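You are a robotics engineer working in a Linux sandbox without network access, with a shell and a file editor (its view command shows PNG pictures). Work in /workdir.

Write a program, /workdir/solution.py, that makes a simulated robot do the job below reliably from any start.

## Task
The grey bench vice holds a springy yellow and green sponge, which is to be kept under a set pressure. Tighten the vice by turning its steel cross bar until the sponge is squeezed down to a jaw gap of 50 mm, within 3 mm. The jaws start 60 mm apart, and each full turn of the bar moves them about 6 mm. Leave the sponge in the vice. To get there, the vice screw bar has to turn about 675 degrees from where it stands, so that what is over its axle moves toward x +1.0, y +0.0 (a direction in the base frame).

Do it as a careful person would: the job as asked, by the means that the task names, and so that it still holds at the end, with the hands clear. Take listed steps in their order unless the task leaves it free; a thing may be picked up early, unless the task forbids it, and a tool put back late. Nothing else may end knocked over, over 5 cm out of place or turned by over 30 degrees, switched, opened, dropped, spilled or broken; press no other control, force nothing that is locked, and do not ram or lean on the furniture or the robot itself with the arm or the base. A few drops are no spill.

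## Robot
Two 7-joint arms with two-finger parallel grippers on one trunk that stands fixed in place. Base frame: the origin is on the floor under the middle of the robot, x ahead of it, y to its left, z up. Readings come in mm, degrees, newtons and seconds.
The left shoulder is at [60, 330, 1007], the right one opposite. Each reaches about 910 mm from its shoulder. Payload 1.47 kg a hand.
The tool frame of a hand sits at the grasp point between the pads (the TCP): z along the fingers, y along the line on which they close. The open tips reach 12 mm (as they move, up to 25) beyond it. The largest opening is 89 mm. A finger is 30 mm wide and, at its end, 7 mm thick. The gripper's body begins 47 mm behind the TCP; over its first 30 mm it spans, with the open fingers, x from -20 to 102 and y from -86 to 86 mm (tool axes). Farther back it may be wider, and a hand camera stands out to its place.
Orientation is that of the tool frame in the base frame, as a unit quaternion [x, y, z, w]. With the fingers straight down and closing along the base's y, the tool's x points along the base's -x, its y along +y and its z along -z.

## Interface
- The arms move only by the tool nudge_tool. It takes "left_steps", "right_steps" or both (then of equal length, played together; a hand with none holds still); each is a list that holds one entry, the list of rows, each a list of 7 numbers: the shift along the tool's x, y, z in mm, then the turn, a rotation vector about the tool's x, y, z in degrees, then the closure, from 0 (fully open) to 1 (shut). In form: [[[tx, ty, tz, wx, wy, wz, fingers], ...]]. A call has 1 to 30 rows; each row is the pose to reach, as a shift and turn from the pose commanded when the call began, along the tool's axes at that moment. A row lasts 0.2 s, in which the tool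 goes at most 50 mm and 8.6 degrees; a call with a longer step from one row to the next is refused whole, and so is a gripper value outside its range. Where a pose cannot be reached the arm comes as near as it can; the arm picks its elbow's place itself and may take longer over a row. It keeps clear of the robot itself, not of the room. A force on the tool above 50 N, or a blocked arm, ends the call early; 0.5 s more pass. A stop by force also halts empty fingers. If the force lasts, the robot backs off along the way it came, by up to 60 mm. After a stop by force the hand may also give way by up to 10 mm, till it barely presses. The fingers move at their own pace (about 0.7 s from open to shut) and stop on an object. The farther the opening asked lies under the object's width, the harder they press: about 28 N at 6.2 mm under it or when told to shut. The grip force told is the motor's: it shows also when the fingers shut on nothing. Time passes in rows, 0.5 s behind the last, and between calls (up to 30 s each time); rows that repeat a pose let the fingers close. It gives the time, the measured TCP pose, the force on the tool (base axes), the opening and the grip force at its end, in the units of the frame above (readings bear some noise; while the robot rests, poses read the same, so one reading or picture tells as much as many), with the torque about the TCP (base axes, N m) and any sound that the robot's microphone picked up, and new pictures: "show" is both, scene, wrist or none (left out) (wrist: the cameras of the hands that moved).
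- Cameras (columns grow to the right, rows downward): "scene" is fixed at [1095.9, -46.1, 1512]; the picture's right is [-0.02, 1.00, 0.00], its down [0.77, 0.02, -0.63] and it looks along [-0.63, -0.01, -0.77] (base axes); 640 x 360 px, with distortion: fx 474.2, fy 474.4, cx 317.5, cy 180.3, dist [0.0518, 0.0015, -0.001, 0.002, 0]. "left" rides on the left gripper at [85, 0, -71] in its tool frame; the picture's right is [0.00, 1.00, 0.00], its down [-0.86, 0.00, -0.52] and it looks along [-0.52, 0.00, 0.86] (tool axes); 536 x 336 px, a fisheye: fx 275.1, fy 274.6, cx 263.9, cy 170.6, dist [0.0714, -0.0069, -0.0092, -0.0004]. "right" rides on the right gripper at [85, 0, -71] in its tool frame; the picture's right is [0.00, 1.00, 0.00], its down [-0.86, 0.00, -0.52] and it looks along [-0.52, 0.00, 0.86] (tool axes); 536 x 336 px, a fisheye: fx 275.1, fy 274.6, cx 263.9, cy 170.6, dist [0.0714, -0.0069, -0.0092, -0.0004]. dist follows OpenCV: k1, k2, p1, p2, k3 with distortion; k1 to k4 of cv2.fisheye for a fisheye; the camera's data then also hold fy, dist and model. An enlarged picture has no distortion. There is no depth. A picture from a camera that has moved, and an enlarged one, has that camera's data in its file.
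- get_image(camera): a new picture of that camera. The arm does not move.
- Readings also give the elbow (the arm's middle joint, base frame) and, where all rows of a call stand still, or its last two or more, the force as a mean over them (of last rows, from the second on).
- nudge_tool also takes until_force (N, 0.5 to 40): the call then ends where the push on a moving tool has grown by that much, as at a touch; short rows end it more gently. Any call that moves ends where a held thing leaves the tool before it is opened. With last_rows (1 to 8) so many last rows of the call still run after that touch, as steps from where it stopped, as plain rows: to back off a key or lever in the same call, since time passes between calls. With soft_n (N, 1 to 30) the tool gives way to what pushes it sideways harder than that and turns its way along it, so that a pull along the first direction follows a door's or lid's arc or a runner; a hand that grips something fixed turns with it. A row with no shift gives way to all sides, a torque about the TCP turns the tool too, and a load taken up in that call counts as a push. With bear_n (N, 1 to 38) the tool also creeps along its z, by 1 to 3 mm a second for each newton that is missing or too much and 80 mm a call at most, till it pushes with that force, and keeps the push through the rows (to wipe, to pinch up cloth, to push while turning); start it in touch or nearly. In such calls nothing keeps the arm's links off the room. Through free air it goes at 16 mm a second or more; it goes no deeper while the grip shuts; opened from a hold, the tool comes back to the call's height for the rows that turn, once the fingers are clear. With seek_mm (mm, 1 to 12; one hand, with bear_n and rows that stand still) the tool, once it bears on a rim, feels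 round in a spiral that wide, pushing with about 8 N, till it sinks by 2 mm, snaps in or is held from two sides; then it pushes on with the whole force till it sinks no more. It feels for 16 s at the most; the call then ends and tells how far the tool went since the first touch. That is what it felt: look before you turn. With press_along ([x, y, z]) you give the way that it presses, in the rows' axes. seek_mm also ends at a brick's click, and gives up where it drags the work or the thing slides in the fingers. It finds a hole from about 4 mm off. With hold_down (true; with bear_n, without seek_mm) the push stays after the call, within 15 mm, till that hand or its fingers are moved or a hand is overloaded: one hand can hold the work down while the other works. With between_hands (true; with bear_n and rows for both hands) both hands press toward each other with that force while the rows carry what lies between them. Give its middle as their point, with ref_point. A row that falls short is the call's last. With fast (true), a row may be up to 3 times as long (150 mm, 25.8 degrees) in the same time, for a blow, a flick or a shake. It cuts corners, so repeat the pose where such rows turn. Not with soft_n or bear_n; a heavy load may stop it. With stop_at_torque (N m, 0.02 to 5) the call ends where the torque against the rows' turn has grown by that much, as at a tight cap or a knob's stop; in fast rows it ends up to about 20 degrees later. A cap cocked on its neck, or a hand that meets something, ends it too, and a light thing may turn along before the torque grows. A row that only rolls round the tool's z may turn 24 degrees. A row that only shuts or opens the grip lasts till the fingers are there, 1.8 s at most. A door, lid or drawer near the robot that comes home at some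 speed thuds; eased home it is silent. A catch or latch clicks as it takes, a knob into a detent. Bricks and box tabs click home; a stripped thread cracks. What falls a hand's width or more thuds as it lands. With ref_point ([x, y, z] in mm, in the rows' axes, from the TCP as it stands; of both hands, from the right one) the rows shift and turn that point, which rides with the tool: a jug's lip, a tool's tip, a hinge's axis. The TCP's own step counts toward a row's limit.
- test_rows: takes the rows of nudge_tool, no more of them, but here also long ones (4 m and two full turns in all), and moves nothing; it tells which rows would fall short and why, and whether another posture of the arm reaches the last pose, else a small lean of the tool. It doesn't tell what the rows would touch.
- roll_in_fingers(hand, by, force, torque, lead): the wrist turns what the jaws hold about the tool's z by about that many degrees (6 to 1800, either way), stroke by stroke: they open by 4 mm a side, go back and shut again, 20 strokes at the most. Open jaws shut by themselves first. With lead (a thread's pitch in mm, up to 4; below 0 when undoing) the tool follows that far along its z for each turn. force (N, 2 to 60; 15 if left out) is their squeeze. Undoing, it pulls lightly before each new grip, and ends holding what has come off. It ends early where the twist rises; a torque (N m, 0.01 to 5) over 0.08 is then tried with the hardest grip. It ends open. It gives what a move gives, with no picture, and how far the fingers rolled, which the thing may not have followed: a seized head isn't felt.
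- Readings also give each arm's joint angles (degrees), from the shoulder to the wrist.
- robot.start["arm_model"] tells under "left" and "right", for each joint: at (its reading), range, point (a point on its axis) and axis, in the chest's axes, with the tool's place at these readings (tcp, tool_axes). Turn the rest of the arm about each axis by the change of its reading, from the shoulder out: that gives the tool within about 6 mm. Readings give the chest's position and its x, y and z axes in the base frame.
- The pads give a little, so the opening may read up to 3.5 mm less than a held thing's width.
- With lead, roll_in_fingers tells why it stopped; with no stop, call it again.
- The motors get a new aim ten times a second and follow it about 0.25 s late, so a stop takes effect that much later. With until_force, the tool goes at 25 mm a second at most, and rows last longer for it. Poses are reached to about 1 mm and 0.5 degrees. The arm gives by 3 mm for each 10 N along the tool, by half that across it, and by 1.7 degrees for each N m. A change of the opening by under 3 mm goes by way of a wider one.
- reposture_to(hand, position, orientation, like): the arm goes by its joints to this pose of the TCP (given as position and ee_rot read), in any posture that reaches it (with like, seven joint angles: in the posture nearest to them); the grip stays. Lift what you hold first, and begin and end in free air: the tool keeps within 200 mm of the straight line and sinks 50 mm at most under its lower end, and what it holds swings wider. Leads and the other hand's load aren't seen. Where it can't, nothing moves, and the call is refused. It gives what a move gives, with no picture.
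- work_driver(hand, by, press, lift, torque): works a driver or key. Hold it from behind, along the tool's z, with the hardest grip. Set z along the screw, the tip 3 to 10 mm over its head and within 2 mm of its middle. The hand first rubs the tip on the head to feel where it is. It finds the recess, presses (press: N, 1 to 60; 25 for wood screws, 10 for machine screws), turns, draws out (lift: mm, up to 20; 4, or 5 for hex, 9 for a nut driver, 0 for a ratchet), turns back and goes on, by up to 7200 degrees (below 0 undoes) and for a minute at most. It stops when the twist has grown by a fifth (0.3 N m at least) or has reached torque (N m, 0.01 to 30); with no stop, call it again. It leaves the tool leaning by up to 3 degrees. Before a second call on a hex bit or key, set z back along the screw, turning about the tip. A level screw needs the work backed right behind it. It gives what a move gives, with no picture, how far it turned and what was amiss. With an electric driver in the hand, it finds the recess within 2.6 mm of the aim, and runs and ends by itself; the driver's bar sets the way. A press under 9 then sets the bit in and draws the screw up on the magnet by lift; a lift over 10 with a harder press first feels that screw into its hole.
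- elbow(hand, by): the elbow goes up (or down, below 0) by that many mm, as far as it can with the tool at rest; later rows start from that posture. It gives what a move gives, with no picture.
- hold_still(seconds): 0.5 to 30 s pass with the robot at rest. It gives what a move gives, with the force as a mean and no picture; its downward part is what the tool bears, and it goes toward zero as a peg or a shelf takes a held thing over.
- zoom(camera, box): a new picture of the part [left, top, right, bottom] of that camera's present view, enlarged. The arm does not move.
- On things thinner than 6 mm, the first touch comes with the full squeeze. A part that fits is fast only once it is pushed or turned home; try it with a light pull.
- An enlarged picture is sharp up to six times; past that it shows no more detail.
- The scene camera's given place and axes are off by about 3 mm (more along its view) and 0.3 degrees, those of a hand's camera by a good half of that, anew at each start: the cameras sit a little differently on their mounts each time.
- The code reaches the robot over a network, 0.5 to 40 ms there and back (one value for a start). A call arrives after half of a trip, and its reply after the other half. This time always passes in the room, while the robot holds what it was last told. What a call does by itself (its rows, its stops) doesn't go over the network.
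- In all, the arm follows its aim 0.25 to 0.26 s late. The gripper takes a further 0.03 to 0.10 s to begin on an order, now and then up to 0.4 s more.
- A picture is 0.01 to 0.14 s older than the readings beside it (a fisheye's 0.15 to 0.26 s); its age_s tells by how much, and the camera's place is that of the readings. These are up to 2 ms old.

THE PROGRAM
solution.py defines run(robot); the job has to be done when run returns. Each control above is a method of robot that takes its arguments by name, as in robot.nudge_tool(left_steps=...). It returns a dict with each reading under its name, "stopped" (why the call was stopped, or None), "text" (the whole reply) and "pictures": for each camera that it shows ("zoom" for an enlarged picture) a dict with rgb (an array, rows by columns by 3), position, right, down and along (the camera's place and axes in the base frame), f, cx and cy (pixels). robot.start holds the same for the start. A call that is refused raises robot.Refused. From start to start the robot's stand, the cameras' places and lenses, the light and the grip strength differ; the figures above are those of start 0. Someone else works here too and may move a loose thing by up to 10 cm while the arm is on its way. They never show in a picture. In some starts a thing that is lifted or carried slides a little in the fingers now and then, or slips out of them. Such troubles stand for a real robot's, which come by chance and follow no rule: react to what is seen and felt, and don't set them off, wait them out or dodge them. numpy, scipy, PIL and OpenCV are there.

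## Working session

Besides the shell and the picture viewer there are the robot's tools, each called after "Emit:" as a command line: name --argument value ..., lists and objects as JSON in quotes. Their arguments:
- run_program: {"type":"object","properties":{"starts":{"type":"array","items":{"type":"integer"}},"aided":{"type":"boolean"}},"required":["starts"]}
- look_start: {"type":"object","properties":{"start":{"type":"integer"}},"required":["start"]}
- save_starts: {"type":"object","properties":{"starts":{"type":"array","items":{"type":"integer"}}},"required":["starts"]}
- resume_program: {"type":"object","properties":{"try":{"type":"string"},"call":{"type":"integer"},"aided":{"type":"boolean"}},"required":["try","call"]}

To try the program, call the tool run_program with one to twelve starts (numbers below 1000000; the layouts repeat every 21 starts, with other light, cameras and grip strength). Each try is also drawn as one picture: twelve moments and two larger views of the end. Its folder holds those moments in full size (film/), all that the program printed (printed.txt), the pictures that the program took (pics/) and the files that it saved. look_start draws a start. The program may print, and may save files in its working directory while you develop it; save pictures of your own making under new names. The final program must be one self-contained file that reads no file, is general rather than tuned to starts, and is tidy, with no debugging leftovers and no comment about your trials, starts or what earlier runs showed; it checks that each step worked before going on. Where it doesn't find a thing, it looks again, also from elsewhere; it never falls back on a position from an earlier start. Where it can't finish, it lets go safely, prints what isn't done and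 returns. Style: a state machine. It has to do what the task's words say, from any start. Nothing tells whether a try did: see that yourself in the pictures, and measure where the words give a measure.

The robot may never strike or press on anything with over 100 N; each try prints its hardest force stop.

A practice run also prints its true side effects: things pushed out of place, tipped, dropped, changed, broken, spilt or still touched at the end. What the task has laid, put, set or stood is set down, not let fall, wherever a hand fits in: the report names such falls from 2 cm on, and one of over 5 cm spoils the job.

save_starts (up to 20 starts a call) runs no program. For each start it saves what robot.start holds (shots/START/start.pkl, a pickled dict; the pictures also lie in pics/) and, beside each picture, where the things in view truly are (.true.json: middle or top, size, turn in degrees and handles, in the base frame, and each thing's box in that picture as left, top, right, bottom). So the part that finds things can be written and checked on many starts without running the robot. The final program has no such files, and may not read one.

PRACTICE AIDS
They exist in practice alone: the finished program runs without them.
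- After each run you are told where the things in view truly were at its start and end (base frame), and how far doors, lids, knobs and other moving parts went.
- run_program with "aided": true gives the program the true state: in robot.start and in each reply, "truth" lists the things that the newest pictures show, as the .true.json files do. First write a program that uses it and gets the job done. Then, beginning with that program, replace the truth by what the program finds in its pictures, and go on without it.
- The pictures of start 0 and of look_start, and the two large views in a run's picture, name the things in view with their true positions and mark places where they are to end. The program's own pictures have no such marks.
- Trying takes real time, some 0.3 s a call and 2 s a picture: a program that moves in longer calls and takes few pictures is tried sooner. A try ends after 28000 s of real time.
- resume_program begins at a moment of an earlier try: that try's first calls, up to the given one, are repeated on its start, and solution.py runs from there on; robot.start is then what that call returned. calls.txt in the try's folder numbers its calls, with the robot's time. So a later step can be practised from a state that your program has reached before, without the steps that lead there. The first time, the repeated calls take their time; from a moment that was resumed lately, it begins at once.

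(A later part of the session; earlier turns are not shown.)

View /workdir/sheet0.png

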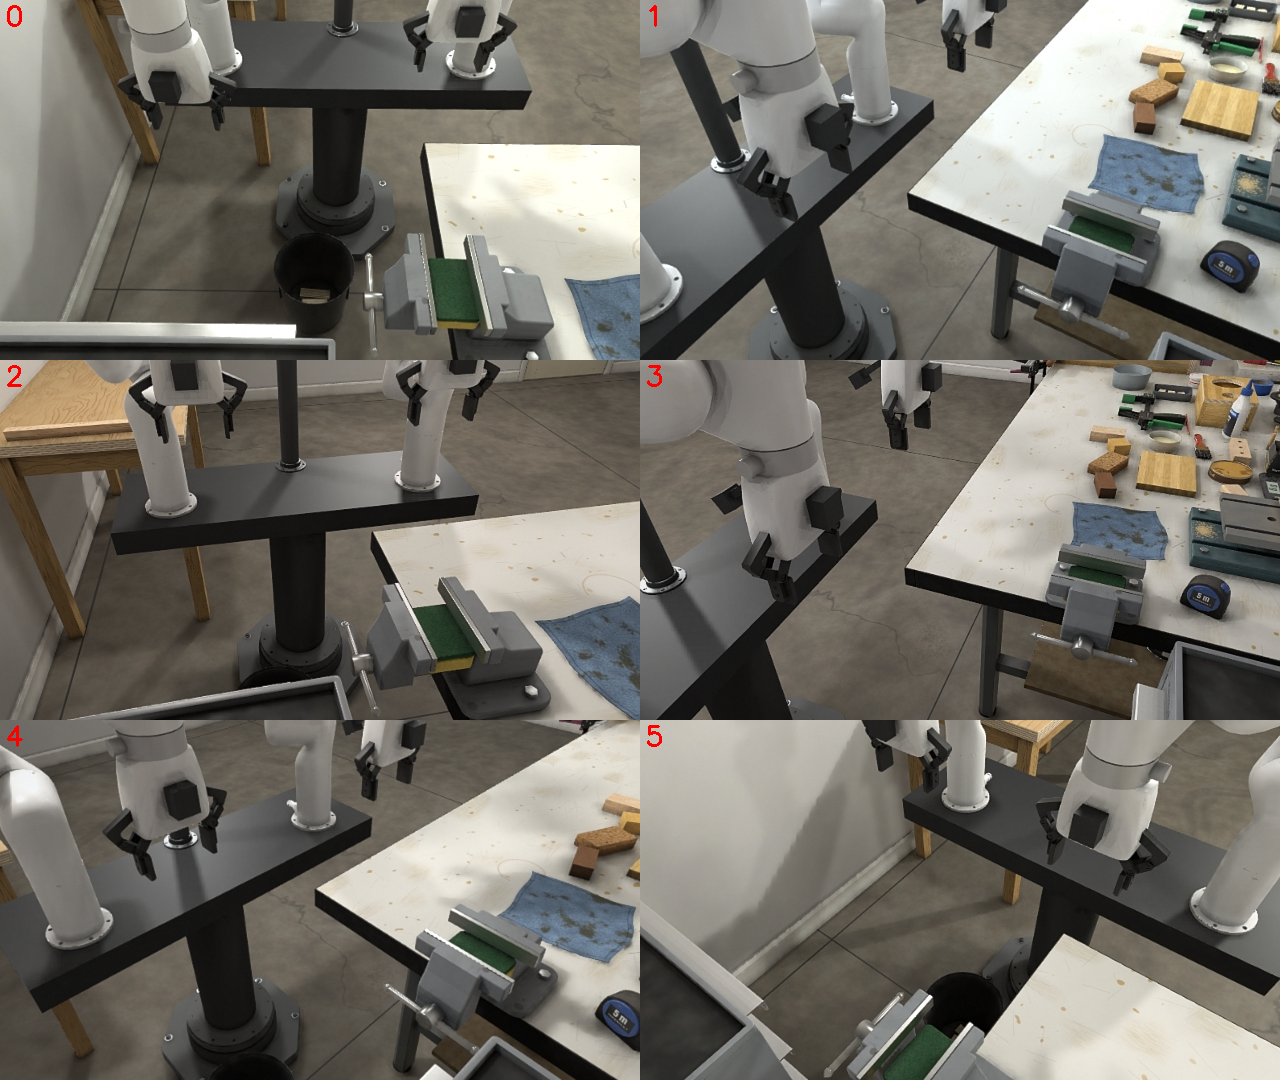

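View /workdir/sheet1.png

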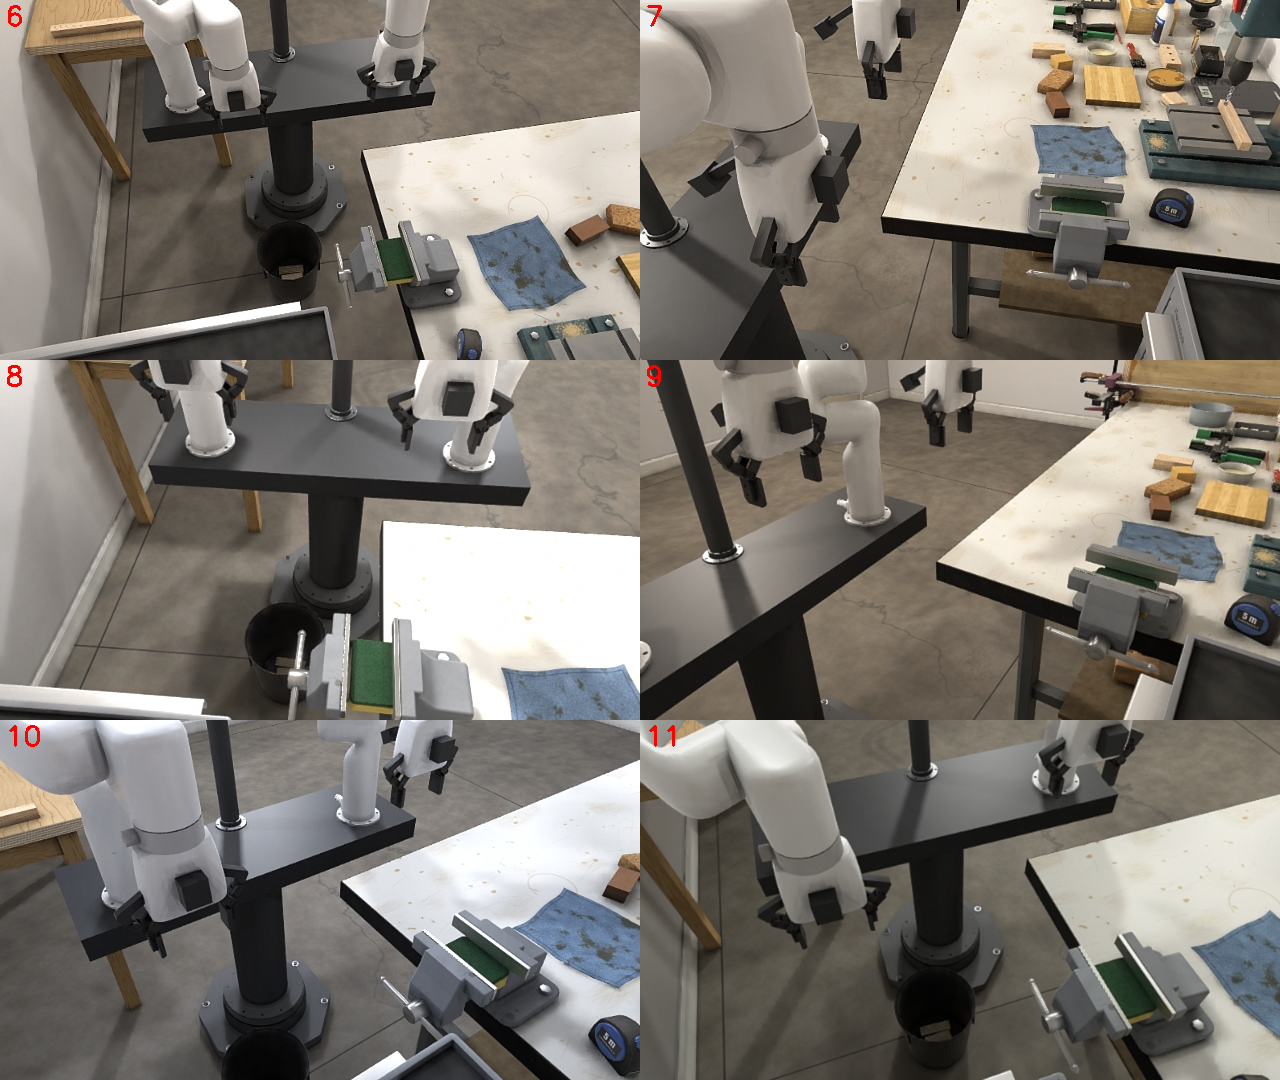

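View /workdir/sheet2.png

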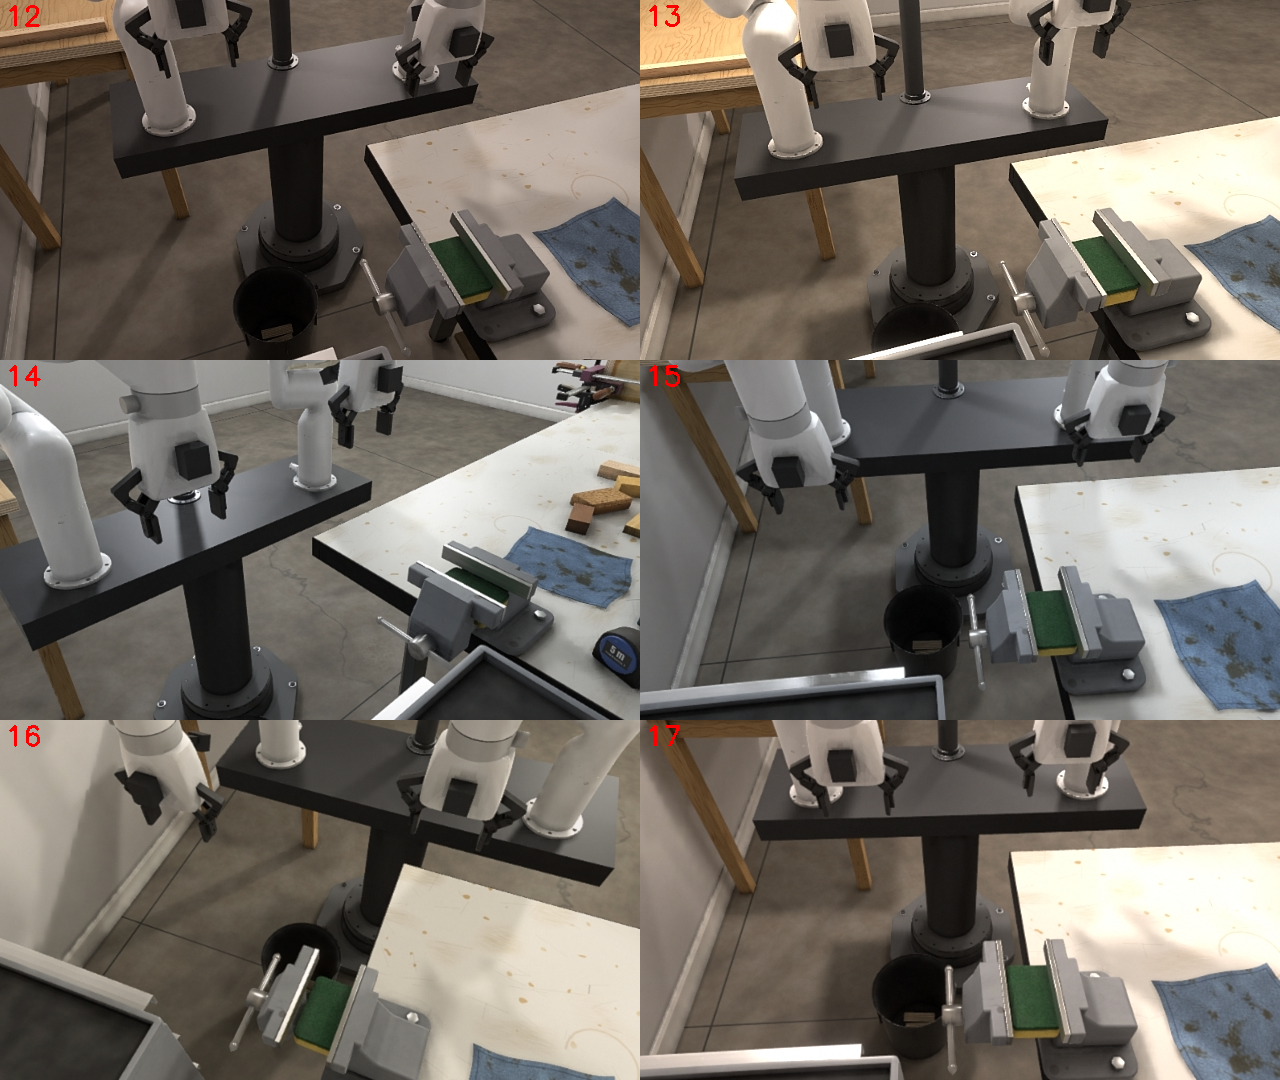

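View /workdir/sheet3.png

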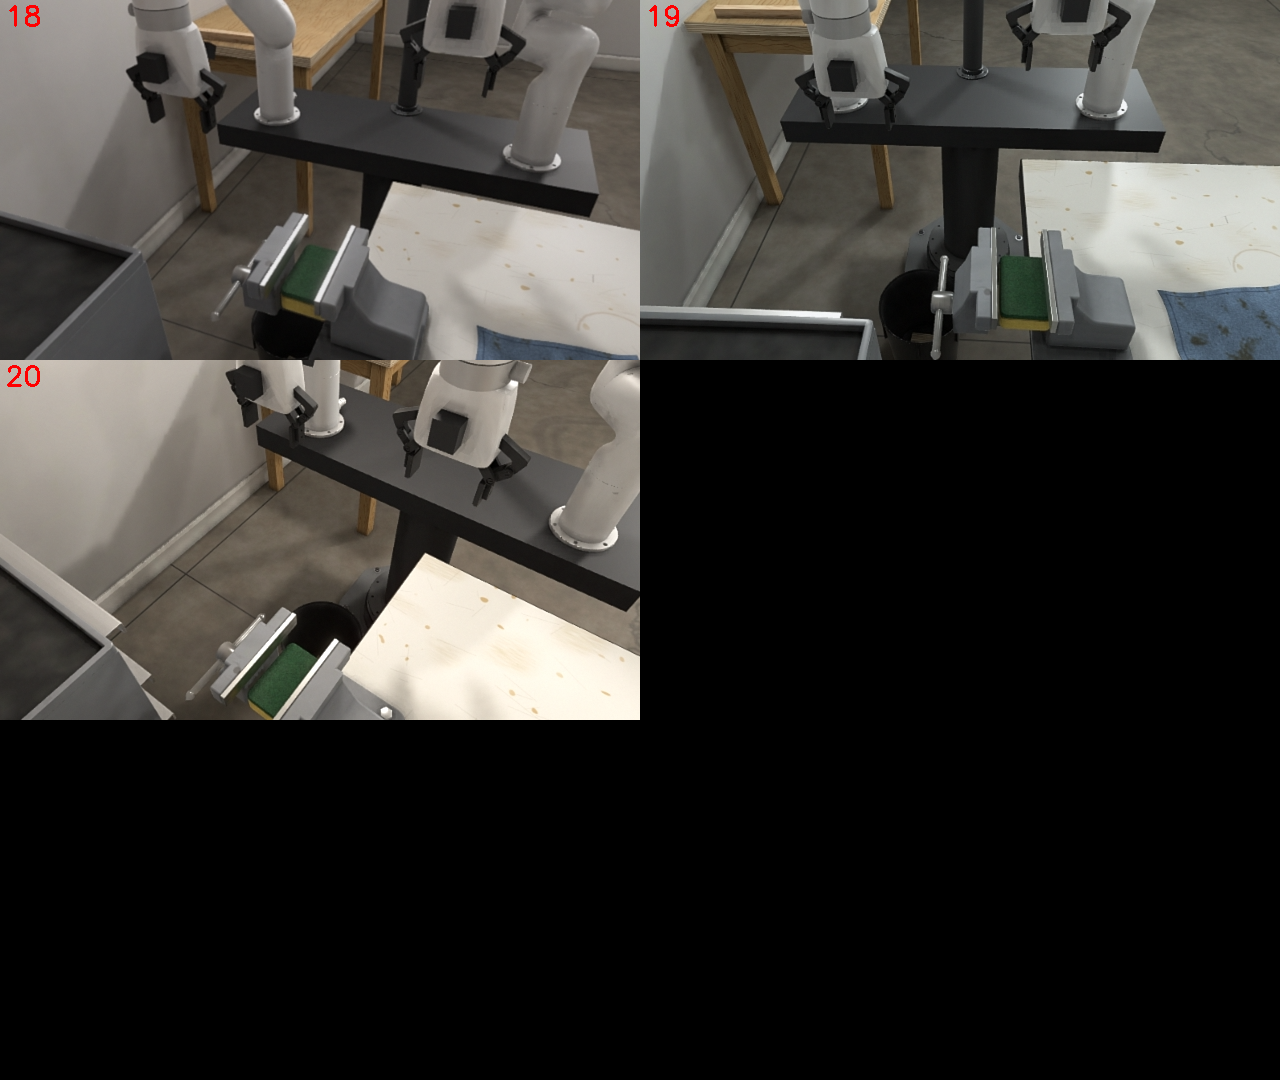

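```bash
mkdir -p /workdir/dev; cd /workdir; cat > dev/cam.py <<'EOF'
import pickle,json,numpy as np,cv2
def load(s): return pickle.load(open(f'/workdir/shots/{s}/start.pkl','rb'))
def truth(s): 
    return {t['name']:t for t in json.load(open(f'/workdir/shots/{s}/pics/000_scene.true.json'))['things']}
def project(p,P):
    P=np.atleast_2d(np.asarray(P,float))
    R=np.array([p['right'],p['down'],p['along']],float)
    c=(P-np.asarray(p['position']))@R.T
    fy=p.get('fy',p['f']); d=p.get('dist')
    if p.get('model')=='fisheye':
        r=np.hypot(c[:,0],c[:,1]); th=np.arctan2(r,c[:,2])
        td=th*(1+d[0]*th**2+d[1]*th**4+d[2]*th**6+d[3]*th**8)
        x=c[:,0]/np.maximum(r,1e-9)*td; y=c[:,1]/np.maximum(r,1e-9)*td
    else:
        x=c[:,0]/c[:,2]; y=c[:,1]/c[:,2]
        if d is not None and len(d)==5:
            r2=x*x+y*y; k=1+d[0]*r2+d[1]*r2**2+d[4]*r2**3
            x,y=x*k+2*d[2]*x*y+d[3]*(r2+2*x*x), y*k+d[2]*(r2+2*y*y)+2*d[3]*x*y
    return np.c_[p['f']*x+p['cx'],fy*y+p['cy']]
def ray(p,uv):
    uv=np.atleast_2d(np.asarray(uv,float)).reshape(-1,1,2)
    K=np.array([[p['f'],0,p['cx']],[0,p.get('fy',p['f']),p['cy']],[0,0,1.]])
    if p.get('model')=='fisheye': n=cv2.fisheye.undistortPoints(uv,K,np.asarray(p['dist'],float))
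    else: n=cv2.undistortPoints(uv,K,np.asarray(p['dist'],float) if p.get('dist') is not None else None)
    n=n.reshape(-1,2); R=np.array([p['right'],p['down'],p['along']],float)
    d=np.c_[n,np.ones(len(n))]@R
    return d/np.linalg.norm(d,axis=1,keepdims=True)
def tri(os,ds):
    A=np.zeros((3,3));b=np.zeros(3)
    for o,d in zip(os,ds):
        M=np.eye(3)-np.outer(d,d);A+=M;b+=M@o
    x=np.linalg.solve(A,b)
    return x,[float(np.linalg.norm(np.cross(x-o,d))) for o,d in zip(os,ds)]
def loadpic(path):
    p=json.load(open(path+'.json')); p['rgb']=cv2.imread(path+'.png')[:,:,::-1].copy(); return p
EOF
cat > dev/t1.py <<'EOF'
import sys; sys.path.insert(0,'dev')
from cam import *
def T(obs):
    os=[];ds=[]
    for s,uv in obs:
        p=load(s)['pictures']['scene']; h=np.array(truth(s)['vice screw bar']['handles'][0])
        os.append(p['position']-h); ds.append(ray(p,uv)[0])
    x,e=tri(os,ds); return np.round(x),np.round(e,1)
print('cab corner',T([(0,(335,339)),(2,(342,317)),(3,(536,282)),(4,(495,317)),(6,(329,309)),(7,(538,268)),(9,(543,276)),(14,(482,286)),(15,(303,316)),(18,(141,254)),(20,(113,282))]))
print('handle end top',T([(0,(296,325)),(6,(300,303)),(15,(264,309)),(19,(200,313)),(17,(222,326))]))
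print('bar end near',T([(0,(368,257)),(1,(379,289)),(2,(346,266)),(3,(393,275)),(4,(388,266)),(7,(390,271)),(17,(309,249))]))
print('bar end far',T([(0,(374,353)),(1,(486,336)),(2,(375,352)),(3,(494,302)),(7,(487,285)),(17,(312,350))]))
print('table corner',T([(0,(425,143)),(1,(268,194)),(2,(371,173)),(3,(265,209)),(4,(315,171)),(7,(242,217))]))
EOF
python3 dev/t1.py
```

```text
cab corner (array([107., -58., 121.]), array([ 0.5,  1.6,  1.4,  2.6, 10.3,  4.7,  9.3,  2.1,  6.2,  2. ,  4.6]))
handle end top (array([  72., -107.,   74.]), array([0.7, 7.8, 5.1, 0.3, 2.2]))
bar end near (array([-75.,   1.,   3.]), array([3.4, 3.6, 2.4, 1. , 2.7, 4.8, 1.5]))
bar end far (array([79., -1.,  5.]), array([0.8, 4.1, 2.3, 1. , 3.1, 2.2]))
table corner (array([-373.,  133.,  -46.]), array([1.5, 2.2, 1.8, 1.3, 2.5, 4.6]))
```

```bash
cd /workdir; cat > solution.py <<'EOF'
import numpy as np
def run(robot):
    t={x['name']:x for x in robot.start['truth']} if isinstance(robot.start['truth'],list) else robot.start['truth']
    print(robot.start['truth'])
    p=robot.start['pictures']['scene']
    R=np.array([p['right'],p['down'],p['along']])
    h=np.array(t['vice screw bar']['handles'][0])+[0,60,0]
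    c=R@(h-p['position']); u=p['f']*c[0]/c[2]+p['cx']; v=p['f']*c[1]/c[2]+p['cy']
    v=min(v,360-68)
    r=robot.zoom(camera='scene',box=[int(u-120),int(v-67),int(u+120),int(v+68)])
    print({k:(v if k!='pictures' else {c:{a:(b if a!='rgb' else b.shape) for a,b in q.items()} for c,q in v.items()}) for k,v in r.items()})
    r=robot.test_rows(right_steps=[[[0,0,100,0,0,0,0],[-900,0,100,0,0,0,0]]])
    print(r)
    r=robot.nudge_tool(right_steps=[[[0,0,-10,0,0,0,1]]*5],show='wrist')
    print({k:(v if k!='pictures' else list(v)) for k,v in r.items()})
EOF
```

```text
(no output)
```

Emit:
run_program --starts '[0,7]' --aided true

```text
start 0: the program ran to its end; ended at 2 s after 3 calls; force stops 0; side effects: none; picture: runs/003_start0/film.png
truly, at the start (base frame, mm): vice screw bar middle [780.0, 30.0, 846.0], turned to 3600.0 degrees (shut 0.0, open 4680.0); sponge middle [779.0, 140.0, 878.0]; vice jaw middle [780.0, 104.0, 870.0], slid to 60.0 (shut 0.0, open 80.0)
truly, at the end (base frame, mm): vice screw bar middle [780.0, 30.0, 846.0], turned to 3600.0 degrees (shut 0.0, open 4680.0); sponge middle [779.0, 140.0, 878.0]; vice jaw middle [780.0, 104.0, 870.0], slid to 60.0 (shut 0.0, open 80.0)
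truly, parts that move: vice screw bar turns from 0 (shut) to 4680 (open) degrees: 3600 at the start, 3600 to 3600 on the way, 3600 at the end; vice jaw slides from 0 (shut) to 80 (open) mm: 60 at the start, 60 to 60 on the way, 60 at the end
0, 110.0, 891.0]], 'top_z': 894.0}, {'name': 'vice jaw', 'centre': [780.0, 104.0, 870.0], 'moves': 'slides', 'axis': [0.0, -1.0, 0.0], 'now': 60.0, 'shut_open': [0.0, 80.0]}], 'pictures': {}}
{'stopped': None, 'text': "time: 1.6\nleft_position: [434.5, 159.3, 1026.1]\nleft_ee_rot: [0.0, 1.0, 0.0, 0.0]\nleft_force: [0.4, 0.7, -0.5]\nleft_mean force: [-0.09, 0.29, -0.14]\nleft_moment: [-0.04, 0.01, 0.02]\nleft_opening: 88.8\nleft_grip_force: 0.1\nleft_joint angles: [39.7, -13.3, -13.7, 120.7, -3.3, 72.2, -152.7]\nleft_elbow: [55.8, 351.4, 1304.4]\nright_position: [543.7, -264.9, 1002.2]\nright_ee_rot: [0.001, 1.0, 0.001, 0.0]\nright_force: [0.1, -0.6, 0.5]\nright_mean force: [-0.13, -0.12, -0.04]\nright_moment: [0.0, -0.03, -0.01]\nright_opening: 0.0\nright_grip_force: 20.4\nright_joint angles: [-70.8, 25.2, 90.7, 107.3, -26.2, 74.6, -152.5]\nright_elbow: [153.4, -431.2, 1270.4]\nright joints allow a turn about the tool's z of: [340.0, -40.0]\nchest position: [0.0, 0.0, 1006.9]\nchest axes: [[1.0, 0.0, 0.0], [0.0, 1.0, 0.0], [0.0, 0.0, 1.0]]", 'time': 1.6, 'left_position': [434.5, 159.3, 1026.1], 'left_ee_rot': [0.0, 1.0, 0.0, 0.0], 'left_force': [0.4, 0.7, -0.5], 'left_mean force': [-0.09, 0.29, -0.14], 'left_moment': [-0.04, 0.01, 0.02], 'left_opening': 88.8, 'left_grip_force': 0.1, 'left_joint angles': [39.7, -13.3, -13.7, 120.7, -3.3, 72.2, -152.7], 'left_elbow': [55.8, 351.4, 1304.4], 'right_position': [543.7, -264.9, 1002.2], 'right_ee_rot': [0.001, 1.0, 0.001, 0.0], 'right_force': [0.1, -0.6, 0.5], 'right_mean force': [-0.13, -0.12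, -0.04], 'right_moment': [0.0, -0.03, -0.01], 'right_opening': 0.0, 'right_grip_force': 20.4, 'right_joint angles': [-70.8, 25.2, 90.7, 107.3, -26.2, 74.6, -152.5], 'right_elbow': [153.4, -431.2, 1270.4], "right joints allow a turn about the tool's z of": [340.0, -40.0], 'chest position': [0.0, 0.0, 1006.9], 'chest axes': [[1.0, 0.0, 0.0], [0.0, 1.0, 0.0], [0.0, 0.0, 1.0]], 'truth': [{'name': 'vice screw bar', 'centre': [780.0, 30.0, 846.0], 'handles': [[780.0, 28.0, 846.0]], 'moves': 'turns', 'axis': [0.0, -1.0, 0.0], 'pivot': [780.0, 46.0, 846.0], 'now': 3600.0, 'shut_open': [0.0, 4680.0]}, {'name': 'sponge', 'centre': [779.0, 140.0, 878.0], 'corners': [[823.0, 109.0, 891.0], [824.0, 169.0, 891.0], [734.0, 170.0, 891.0], [734.0, 110.0, 891.0]], 'top_z': 894.0}, {'name': 'vice jaw', 'centre': [780.0, 104.0, 870.0], 'moves': 'slides', 'axis': [0.0, -1.0, 0.0], 'now': 60.0, 'shut_open': [0.0, 80.0]}], 'pictures': ['right']}

start 7: the program ran to its end; ended at 2 s after 3 calls; force stops 0; side effects: none; picture: runs/003_start7/film.png
truly, at the start (base frame, mm): vice screw bar middle [730.0, -70.0, 846.0], turned to 3600.0 degrees (shut 0.0, open 4680.0); sponge middle [729.0, 40.0, 878.0]; vice jaw middle [730.0, 4.0, 870.0], slid to 60.0 (shut 0.0, open 80.0)
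truly, at the end (base frame, mm): vice screw bar middle [730.0, -70.0, 846.0], turned to 3600.0 degrees (shut 0.0, open 4680.0); sponge middle [729.0, 40.0, 878.0]; vice jaw middle [730.0, 4.0, 870.0], slid to 60.0 (shut 0.0, open 80.0)
truly, parts that move: vice screw bar turns from 0 (shut) to 4680 (open) degrees: 3600 at the start, 3600 to 3600 on the way, 3600 at the end; vice jaw slides from 0 (shut) to 80 (open) mm: 60 at the start, 60 to 60 on the way, 60 at the end
.0], [684.0, 10.0, 891.0]], 'top_z': 894.0}, {'name': 'vice jaw', 'centre': [730.0, 4.0, 870.0], 'moves': 'slides', 'axis': [0.0, -1.0, 0.0], 'now': 60.0, 'shut_open': [0.0, 80.0]}], 'pictures': {}}
{'stopped': None, 'text': "time: 1.6\nleft_position: [371.6, 123.5, 1079.1]\nleft_ee_rot: [0.0, 1.0, 0.0, 0.0]\nleft_force: [0.2, 0.6, 0.5]\nleft_mean force: [0.12, -0.15, -0.04]\nleft_moment: [-0.01, -0.04, 0.03]\nleft_opening: 88.8\nleft_grip_force: 0.1\nleft_joint angles: [60.9, -22.2, -22.1, 118.6, -8.2, 82.2, -138.5]\nleft_elbow: [46.9, 396.9, 1295.6]\nright_position: [387.4, -253.2, 1079.6]\nright_ee_rot: [0.0, 1.0, 0.0, 0.001]\nright_force: [-0.1, 1.1, -0.1]\nright_mean force: [0.01, -0.21, -0.03]\nright_moment: [-0.03, -0.02, 0.01]\nright_opening: 0.1\nright_grip_force: 16.4\nright_joint angles: [73.7, -41.6, -41.0, 123.0, -25.8, 90.6, -139.6]\nright_elbow: [48.1, -496.2, 1251.9]\nright joints allow a turn about the tool's z of: [350.0, -90.0]\nchest position: [0.2, 0.0, 1006.9]\nchest axes: [[1.0, 0.0, 0.0], [0.0, 1.0, 0.0], [0.0, 0.0, 1.0]]", 'time': 1.6, 'left_position': [371.6, 123.5, 1079.1], 'left_ee_rot': [0.0, 1.0, 0.0, 0.0], 'left_force': [0.2, 0.6, 0.5], 'left_mean force': [0.12, -0.15, -0.04], 'left_moment': [-0.01, -0.04, 0.03], 'left_opening': 88.8, 'left_grip_force': 0.1, 'left_joint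 angles': [60.9, -22.2, -22.1, 118.6, -8.2, 82.2, -138.5], 'left_elbow': [46.9, 396.9, 1295.6], 'right_position': [387.4, -253.2, 1079.6], 'right_ee_rot': [0.0, 1.0, 0.0, 0.001], 'right_force': [-0.1, 1.1, -0.1], 'right_mean force': [0.01, -0.21, -0.03], 'right_moment': [-0.03, -0.02, 0.01], 'right_opening': 0.1, 'right_grip_force': 16.4, 'right_joint angles': [73.7, -41.6, -41.0, 123.0, -25.8, 90.6, -139.6], 'right_elbow': [48.1, -496.2, 1251.9], "right joints allow a turn about the tool's z of": [350.0, -90.0], 'chest position': [0.2, 0.0, 1006.9], 'chest axes': [[1.0, 0.0, 0.0], [0.0, 1.0, 0.0], [0.0, 0.0, 1.0]], 'truth': [{'name': 'vice screw bar', 'centre': [730.0, -70.0, 846.0], 'handles': [[730.0, -72.0, 846.0]], 'moves': 'turns', 'axis': [0.0, -1.0, 0.0], 'pivot': [730.0, -54.0, 846.0], 'now': 3600.0, 'shut_open': [0.0, 4680.0]}, {'name': 'sponge', 'centre': [729.0, 40.0, 878.0], 'corners': [[773.0, 9.0, 891.0], [774.0, 69.0, 891.0], [684.0, 70.0, 891.0], [684.0, 10.0, 891.0]], 'top_z': 894.0}, {'name': 'vice jaw', 'centre': [730.0, 4.0, 870.0], 'moves': 'slides', 'axis': [0.0, -1.0, 0.0], 'now': 60.0, 'shut_open': [0.0, 80.0]}], 'pictures': ['right']}
```

```bash
cd /workdir; ls -R runs/003_start0; cat runs/003_start0/calls.txt; grep -o "{'stopped': None, 'text': ['\"].\{0,600\}" runs/003_start0/printed.txt | head -2 | cut -c1-900; cat runs/003_start0/pics/*zoom*.json
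```

```text
runs/003_start0:
calls.txt
film
film.png
pics
printed.txt
solution.py

runs/003_start0/film:
00_0s.png
01_0s.png
02_0s.png
03_0s.png
04_0s.png
05_0s.png
06_2s.png
07_2s.png
08_2s.png
09_2s.png
10_2s.png
11_2s.png

runs/003_start0/pics:
000_left.json
000_left.png
000_right.json
000_right.png
000_scene.json
000_scene.png
001_zoom.json
001_zoom.png
003_right.json
003_right.png
1 0.1 s zoom
2 0.1 s test_rows
3 1.6 s nudge_tool
{'stopped': None, 'text': '2.67 times; it has an f, cx and cy of its own', '2.67 times; it has an f, cx and cy of its own': '', 'truth': [{'name': 'vice screw bar', 'centre': [780.0, 30.0, 846.0], 'handles': [[780.0, 28.0, 846.0]], 'moves': 'turns', 'axis': [0.0, -1.0, 0.0], 'pivot': [780.0, 46.0, 846.0], 'now': 3600.0, 'shut_open': [0.0, 4680.0]}, {'name': 'sponge', 'centre': [779.0, 140.0, 878.0], 'corners': [[823.0, 109.0, 891.0], [824.0, 169.0, 891.0], [734.0, 170.0, 891.0], [734.0, 110.0, 891.0]], 'top_z': 894.0}, {'name': 'vice jaw', 'centre': [780.0, 104.0, 870.0], 'moves': 'slides', 'axis': [0.0, -1.0, 0.0], 'no
{'stopped': None, 'text': 'right hand would fall short: row 2 (row 2: the arm is stretched; short by 677.0 mm and 0.0 degrees; no clear posture reaches the last pose from here)', 'right hand would fall short': 'row 2 (row 2: the arm is stretched; short by 677.0 mm and 0.0 degrees; no clear posture reaches the last pose from here)', 'truth': [{'name': 'vice screw bar', 'centre': [780.0, 30.0, 846.0], 'handles': [[780.0, 28.0, 846.0]], 'moves': 'turns', 'axis': [0.0, -1.0, 0.0], 'pivot': [780.0, 46.0, 846.0], 'now': 3600.0, 'shut_open': [0.0, 4680.0]}, {'name': 'sponge', 'centre': [779.0, 140.0, 878.0], 'corners': [[823.0
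{"position": [1095.9, -46.1, 1512.0], "right": [-0.0199, 0.9998, 0.0], "down": [0.7725, 0.0154, -0.6349], "along": [-0.6348, -0.0127, -0.7726], "f": 1265.4, "cx": 76.6, "cy": -118.2, "age_s": 0.065}
```

View /workdir/runs/003_start7/film.png

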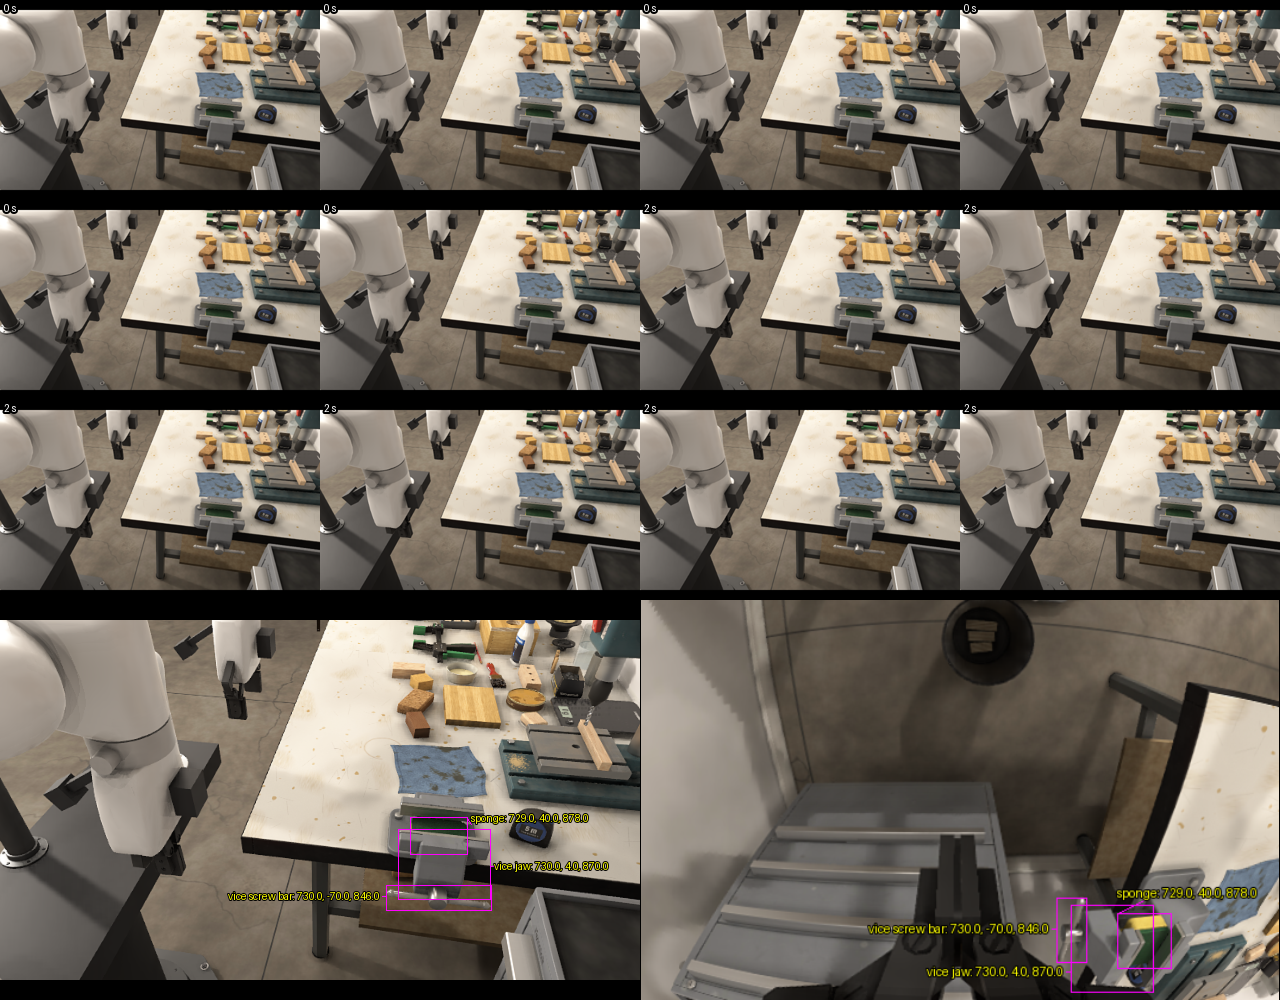

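View /workdir/runs/003_start0/pics/001_zoom.png

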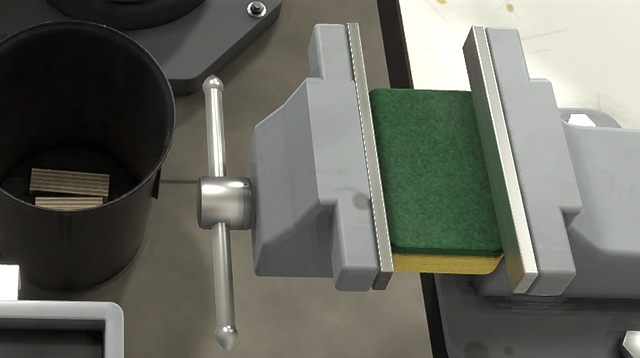

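View /workdir/runs/003_start7/pics/001_zoom.png

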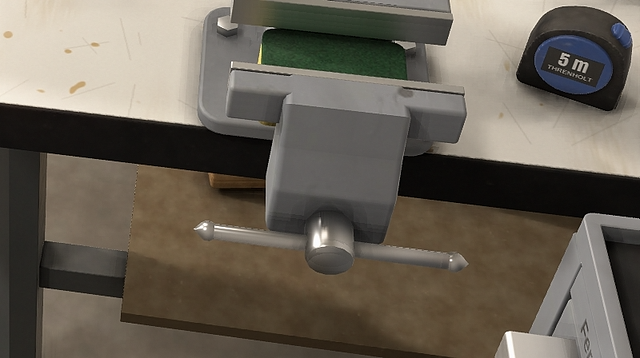

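```bash
cd /workdir; cat > dev/kin.py <<'EOF'
import sys; sys.path.insert(0,'/workdir/dev')
from cam import *
from scipy.spatial.transform import Rotation as Rot
from scipy.optimize import least_squares
def fk(m,q):
    R=np.eye(3);t=np.zeros(3);pts=[]
    for at,p,a,qi in zip(m['at'],m['point'],m['axis'],q):
        p=np.array(p);a=np.array(a)/np.linalg.norm(a)
        pts.append(R@p+t+[0,0,1006.9])
        Ri=Rot.from_rotvec(a*np.radians(qi-at)).as_matrix()
        t=t+R@(p-Ri@p);R=R@Ri
    return R@np.array(m['tcp'])+t+[0,0,1006.9], R@np.array(m['tool_axes']).T, pts
def ik(m,p,R,q0):
    lo,hi=np.array(m['range']).T
    def f(q):
        pp,RR,_=fk(m,q)
        return np.r_[pp-p,Rot.from_matrix(RR@R.T).as_rotvec()*300,(q-q0)*0.003]
    s=least_squares(f,np.clip(q0,lo+1,hi-1),bounds=(lo,hi))
    return s.x,np.linalg.norm(s.fun[:6])
if __name__=='__main__':
    for s in range(21):
        d=load(s); print(s,d['right_joint angles'],d['left_joint angles'])
    m=load(0)['arm_model']['right']
    for H in ([780,28,846],[730,-72,846]):
      for th in (0,25,35):
        t=np.radians(th); z=np.array([np.sin(t),np.cos(t),0]); x=np.array([0,0,1.]); R=np.c_[x,np.cross(z,x),z]
        for ang in (0,90,180,270):
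            a=np.radians(ang); p=np.array(H)+55*np.array([np.cos(a),0,np.sin(a)])-10*z
            q,e=ik(m,p,R,np.array([0,30,0,90,90,60,0.]))
            print(H,th,ang,np.round(q),round(e,1),np.round(fk(m,q)[2][3]),np.round(fk(m,q)[2][5]))
EOF
python3 dev/kin.py
cat > dev/t2.py <<'EOF'
import sys; sys.path.insert(0,'dev')
from cam import *
# wall foot, at floor level
for s,uvs in ((0,[(60,310),(140,170)]),(17,[(40,310),(100,190)]),(15,[(45,320),(110,170)])):
    p=load(s)['pictures']['scene']
    for uv in uvs:
        d=ray(p,uv)[0]; print(s,np.round(p['position']-d*p['position'][2]/d[2]))
EOF
python3 dev/t2.py
```

```text
0 [-70.0, 25.6, 89.6, 108.4, -26.8, 73.3, -152.2] [39.7, -13.3, -13.7, 120.7, -3.3, 72.2, -152.7]
1 [80.2, -32.2, -46.7, 120.8, -23.1, 83.2, -138.7] [65.0, -20.2, -35.4, 116.0, -11.7, 80.9, -146.8]
2 [78.4, -34.2, -44.4, 119.1, -23.2, 87.0, -139.3] [38.2, -18.7, -14.5, 117.0, -4.7, 81.2, -154.8]
3 [83.2, -19.8, -49.6, 115.6, -15.3, 77.9, -141.3] [53.9, -22.4, -27.4, 116.7, -10.2, 83.5, -150.6]
4 [75.6, -40.2, -44.7, 128.0, -27.2, 83.7, -138.3] [39.4, -14.7, -14.2, 121.9, -3.8, 72.4, -153.2]
5 [83.0, -27.0, -48.1, 115.5, -20.0, 83.7, -139.4] [66.9, -14.6, -36.2, 114.0, -8.8, 78.0, -146.6]
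6 [83.3, -18.9, -50.6, 118.9, -15.1, 73.8, -141.4] [66.5, -17.2, -41.3, 113.3, -11.4, 80.0, -151.6]
7 [73.7, -41.9, -41.6, 124.7, -26.4, 89.3, -139.4] [60.9, -22.2, -22.1, 118.7, -8.3, 82.2, -138.5]
8 [81.7, -32.2, -46.1, 115.9, -22.6, 87.8, -138.7] [39.4, -15.0, -13.8, 115.2, -3.6, 79.4, -153.3]
9 [59.9, -25.5, -22.0, 120.8, -9.3, 83.1, -139.0] [37.2, -22.7, -15.6, 122.5, -6.1, 79.6, -156.1]
10 [99.7, -29.5, -85.2, 110.3, -30.6, 74.7, -155.9] [38.9, -16.0, -14.7, 125.6, -4.3, 69.9, -153.8]
11 [110.6, -40.8, -85.5, 103.9, -41.1, 82.4, -146.9] [49.0, -10.9, -20.2, 112.9, -3.9, 77.4, -150.1]
12 [75.6, -40.9, -41.7, 121.2, -25.9, 91.4, -139.0] [40.0, -9.7, -12.6, 121.8, -2.3, 67.7, -151.6]
13 [81.0, -32.2, -48.3, 123.7, -23.9, 79.9, -138.1] [39.3, -15.8, -14.1, 116.7, -3.9, 78.6, -153.5]
14 [86.6, -37.1, -61.5, 122.6, -32.6, 79.2, -142.3] [28.7, -4.1, 2.1, 108.4, 0.2, 75.7, -149.2]
15 [108.3, -31.0, -86.7, 110.7, -32.4, 74.0, -147.8] [94.5, -26.2, -70.2, 119.4, -25.9, 71.8, -145.0]
16 [115.5, -37.9, -89.0, 104.3, -38.7, 79.3, -144.7] [40.6, -7.4, -11.7, 118.5, -1.6, 68.7, -150.4]
17 [83.3, -20.1, -52.4, 124.7, -17.0, 68.8, -141.0] [39.5, -13.5, -13.8, 122.1, -3.4, 71.0, -152.8]
18 [-58.8, 37.9, 87.2, 100.6, -38.5, 80.0, -144.4] [40.4, -12.1, -13.3, 114.6, -2.8, 77.2, -152.0]
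19 [24.2, -3.8, -3.0, 119.5, -0.2, 64.3, -158.8] [46.0, -11.3, -17.8, 112.4, -3.5, 78.4, -150.7]
20 [83.0, -21.9, -51.1, 122.6, -17.7, 72.4, -140.5] [46.6, -11.1, -18.3, 113.7, -3.5, 76.9, -150.5]
[780, 28, 846] 0 0 [  -1.  102.   90.   23.    0.   61. -102.] 59.0 [ 348. -282.  947.] [ 687. -226.  877.]
[780, 28, 846] 0 90 [ -1.  98.  90.  23.   0.  67. -98.] 8.5 [ 351. -283.  964.] [ 694. -229.  914.]
[780, 28, 846] 0 180 [   6.   73.    8.   55.   89.   79. -128.] 0.0 [ 353. -293. 1041.] [ 665. -229.  893.]
[780, 28, 846] 0 270 [  -1.  107.   89.   23.    0.   65. -107.] 27.3 [ 342. -283.  923.] [ 674. -228.  823.]
[780, 28, 846] 25 0 [  13.   80.    3.   41.  110.   57. -128.] 0.0 [ 350. -261. 1005.] [ 672. -180.  893.]
[780, 28, 846] 25 90 [  16.   57.   -3.   74.  120.   62. -138.] 0.0 [ 324. -256. 1123.] [ 625. -183.  957.]
[780, 28, 846] 25 180 [  19.   55.   -5.   88.  126.   69. -148.] 0.0 [ 316. -246. 1134.] [ 580. -188.  910.]
[780, 28, 846] 25 270 [  15.   72.   -2.   64.  122.   65. -143.] 0.0 [ 345. -254. 1045.] [ 630. -185.  852.]
[780, 28, 846] 35 0 [  20.   71.   -7.   56.  132.   54. -139.] 0.0 [ 339. -235. 1051.] [ 647. -154.  903.]
[780, 28, 846] 35 90 [  26.   53.  -12.   82.  137.   59. -143.] 0.0 [ 303. -224. 1143.] [ 595. -156.  962.]
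[780, 28, 846] 35 180 [  29.   51.  -13.   95.  143.   67. -152.] 0.0 [ 294. -214. 1150.] [ 548. -162.  913.]
[780, 28, 846] 35 270 [  24.   68.  -10.   74.  141.   64. -149.] 0.0 [ 329. -220. 1071.] [ 600. -160.  856.]
[730, -72, 846] 0 0 [ -10.  102.   88.   23.    0.   75. -103.] 13.8 [ 351. -328.  942.] [ 693. -327.  866.]
[730, -72, 846] 0 90 [  -4.   65.    8.   62.   84.   86. -126.] 0.0 [ 347. -343. 1086.] [ 669. -329.  946.]
[730, -72, 846] 0 180 [  -6.   60.    9.   79.   84.   85. -138.] 0.0 [ 340. -351. 1107.] [ 624. -329.  903.]
[730, -72, 846] 0 270 [  -3.   82.    7.   48.   83.   87. -129.] 0.0 [ 357. -338.  996.] [ 671. -329.  839.]
[730, -72, 846] 25 0 [   6.   62.   -1.   75.  113.   71. -140.] 0.0 [ 342. -304. 1100.] [ 632. -284.  904.]
[730, -72, 846] 25 90 [   7.   45.   -3.   95.  115.   73. -144.] 0.0 [ 303. -302. 1177.] [ 581. -286.  962.]
[730, -72, 846] 25 180 [   9.   45.   -4.  106.  118.   78. -153.] 0.0 [ 303. -298. 1176.] [ 536. -290.  914.]
[730, -72, 846] 25 270 [   7.   61.   -3.   87.  118.   77. -150.] 0.0 [ 339. -299. 1105.] [ 587. -289.  857.]
[730, -72, 846] 35 0 [  14.   56.   -9.   85.  130.   69. -146.] 0.0 [ 327. -272. 1126.] [ 603. -258.  909.]
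[730, -72, 846] 35 90 [  16.   41.  -10.  103.  130.   70. -149.] 0.0 [ 284. -275. 1195.] [ 550. -260.  966.]
[730, -72, 846] 35 180 [  18.   42.  -11.  114.  134.   77. -157.] 0.0 [ 285. -268. 1191.] [ 503. -265.  916.]
[730, -72, 846] 35 270 [  16.   57.  -11.   96.  134.   77. -154.] 0.0 [ 325. -263. 1124.] [ 556. -263.  859.]
0 [ 429. -917.    0.]
0 [-187. -814.    0.]
17 [ 304. -892.   -0.]
17 [-195. -829.    0.]
15 [ 344. -915.   -0.]
15 [-298. -825.    0.]
```

```bash
cd /workdir; cat > dev/base.py <<'EOF'
import numpy as np, cv2, pickle
from scipy.spatial.transform import Rotation as Rot
UP=np.array([0,0,1.])
def unit(v): v=np.asarray(v,float); return v/np.linalg.norm(v)
def project(p,P):
    P=np.atleast_2d(np.asarray(P,float))
    R=np.array([p['right'],p['down'],p['along']],float)
    c=(P-np.asarray(p['position']))@R.T
    fy=p.get('fy',p['f']); d=p.get('dist')
    if p.get('model')=='fisheye':
        r=np.hypot(c[:,0],c[:,1]); th=np.arctan2(r,c[:,2])
        td=th*(1+d[0]*th**2+d[1]*th**4+d[2]*th**6+d[3]*th**8)
        x=c[:,0]/np.maximum(r,1e-9)*td; y=c[:,1]/np.maximum(r,1e-9)*td
    else:
        x=c[:,0]/c[:,2]; y=c[:,1]/c[:,2]
    return np.c_[p['f']*x+p['cx'],fy*y+p['cy']]
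class Hand:
    def __init__(s,robot,side):
        s.robot=robot; s.side=side; s.last=robot.start; s.grip=0.; s.sync()
    def get(s,k): return np.array(s.last[f'{s.side}_{k}'],float)
    def sync(s): s.p=s.get('position'); s.R=Rot.from_quat(s.get('ee_rot'))
    def play(s,poses,**kw):
        for i in range(0,len(poses),30):
            part=poses[i:i+30]
            rows=[[*map(float,s.R.inv().apply(p-s.p)),*map(float,(s.R.inv()*R).as_rotvec(degrees=True)),s.grip] for p,R in part]
            s.last=s.robot.nudge_tool(**{f'{s.side}_steps':[rows]},**kw)
            if s.last['stopped']:
                print('STOP',s.last['stopped']); s.sync(); return False
            s.p,s.R=part[-1]
        return True
    def go(s,p,R=None,mm=30,deg=7,**kw):
        R=s.R if R is None else R
        w=(s.R.inv()*R).as_rotvec()
        n=int(max(1,np.ceil(np.linalg.norm(p-s.p)/mm),np.ceil(np.degrees(np.linalg.norm(w))/deg)))
        ok=s.play([(s.p+(p-s.p)*k/n,s.R*Rot.from_rotvec(w*k/n)) for k in range(1,n+1)],**kw)
        print(s.side,'go',np.round(p),'err',np.round(s.get('position')-p,1),round(np.degrees((Rot.from_quat(s.get('ee_rot')).inv()*R).magnitude()),1),s.get('joint angles'),s.get('force'))
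        return ok
def frame(z,xh):
    z=unit(z); x=unit(xh-z*(z@xh)); return Rot.from_matrix(np.c_[x,np.cross(z,x),z])
CAM=np.array([85,0,-71.])
def look_pose(eye,target,xh,off=31.):
    a=unit(target-eye); u=unit(xh-a*(a@xh)); t=np.radians(off)
    R=frame(a*np.cos(t)+u*np.sin(t),u)
    return eye-R.apply(CAM),R
def zoom_on(robot,cam,pic,P,half):
    u,v=project(pic,P)[0]; h,w=pic['rgb'].shape[:2]; hv=half*h/w
    u=np.clip(u,half,w-half); v=np.clip(v,hv,h-hv)
    return robot.zoom(camera=cam,box=[int(u-half),int(v-hv),int(u+half),int(v+hv)])['pictures']['zoom']
EOF
cat > dev/aided1.py <<'EOF'
def run(robot):
    t={x['name']:x for x in robot.start['truth']}
    H=np.array(t['vice screw bar']['handles'][0]); S=np.array(t['sponge']['centre']); S[2]=t['sponge']['top_z']
    L=Hand(robot,'left'); Rh=Hand(robot,'right')
    X=np.array([1.,0,0]); Y=np.array([0,1.,0])
    def view(hand,eye,tg,xh,off,half):
        hand.go(*look_pose(eye,tg,xh,off))
        pic=robot.get_image(camera=hand.side)['pictures'][hand.side]
        zoom_on(robot,hand.side,pic,tg,half)
    view(L,H+[-170,20,270],H+[0,40,0],-X,20,150)
    view(L,S+[-170,0,220],S,-X,20,110)
    Rh.grip=1.
    th=np.radians(32); z=np.array([np.sin(th),np.cos(th),0]); Rc=frame(z,UP)
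    Rh.go(np.array([H[0]-200,H[1]-230,1000.]),Rc)
    Rh.go(H-z*130+[0,0,60])
    pic=robot.get_image(camera='right')['pictures']['right']; zoom_on(robot,'right',pic,H,150)
    Rh.go(H-z*130+[0,0,-20])
    pic=robot.get_image(camera='right')['pictures']['right']; zoom_on(robot,'right',pic,H,150)
    TIP=24
    def tcp(tip): return tip-z*TIP
    Rh.go(tcp(H-Y*45))
    Rh.go(tcp(H-Y*5),mm=2,until_force=4)
    print('touch',Rh.get('position'),Rh.get('position')+z*TIP-H,Rh.last['text'])
    robot.zoom(camera='scene',box=[300,200,540,335])
    Rh.go(tcp(H-Y*35))
    r=54; depth=14
    def at(a,d): return tcp(H+r*(X*np.sin(np.radians(a))+UP*np.cos(np.radians(a)))+Y*d)
    a0=-135
    Rh.go(at(a0,-35)); Rh.go(at(a0,depth),mm=5,until_force=6)
    a=a0; aend=-90-15+675
    while a<aend:
        angs=np.arange(a+5,a+46,5); angs=angs[angs<=aend]
        ok=Rh.play([(at(b,depth+max(0,b+105)/60),Rc) for b in angs],show='both' if (a-a0)%135==90 else 'none')
        a=angs[-1]; F=Rh.get('force'); tg=X*np.cos(np.radians(a))-UP*np.sin(np.radians(a))
        print(a,'F',F,'Ft',round(F@tg,1),'M',Rh.get('moment'),'err',np.round(Rh.get('position')-Rh.p,1),Rh.get('joint angles'),Rh.get('opening'),[x['now'] for x in Rh.last['truth'] if 'now' in x])
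        if not ok: break
    Rh.play([(at(b,depth+11),Rc) for b in (a-5,a-10,a-15)])
    Rh.go(at(a-15,-35),mm=10)
    Rh.go(H-z*130+[0,0,60])
    pic=robot.get_image(camera='right')['pictures']['right']; zoom_on(robot,'right',pic,H,150)
    pic=robot.get_image(camera='left')['pictures']['left']; zoom_on(robot,'left',pic,S,110)
    robot.hold_still(seconds=10)
EOF
cat dev/base.py dev/aided1.py > solution.py
```

```text
(no output)
```

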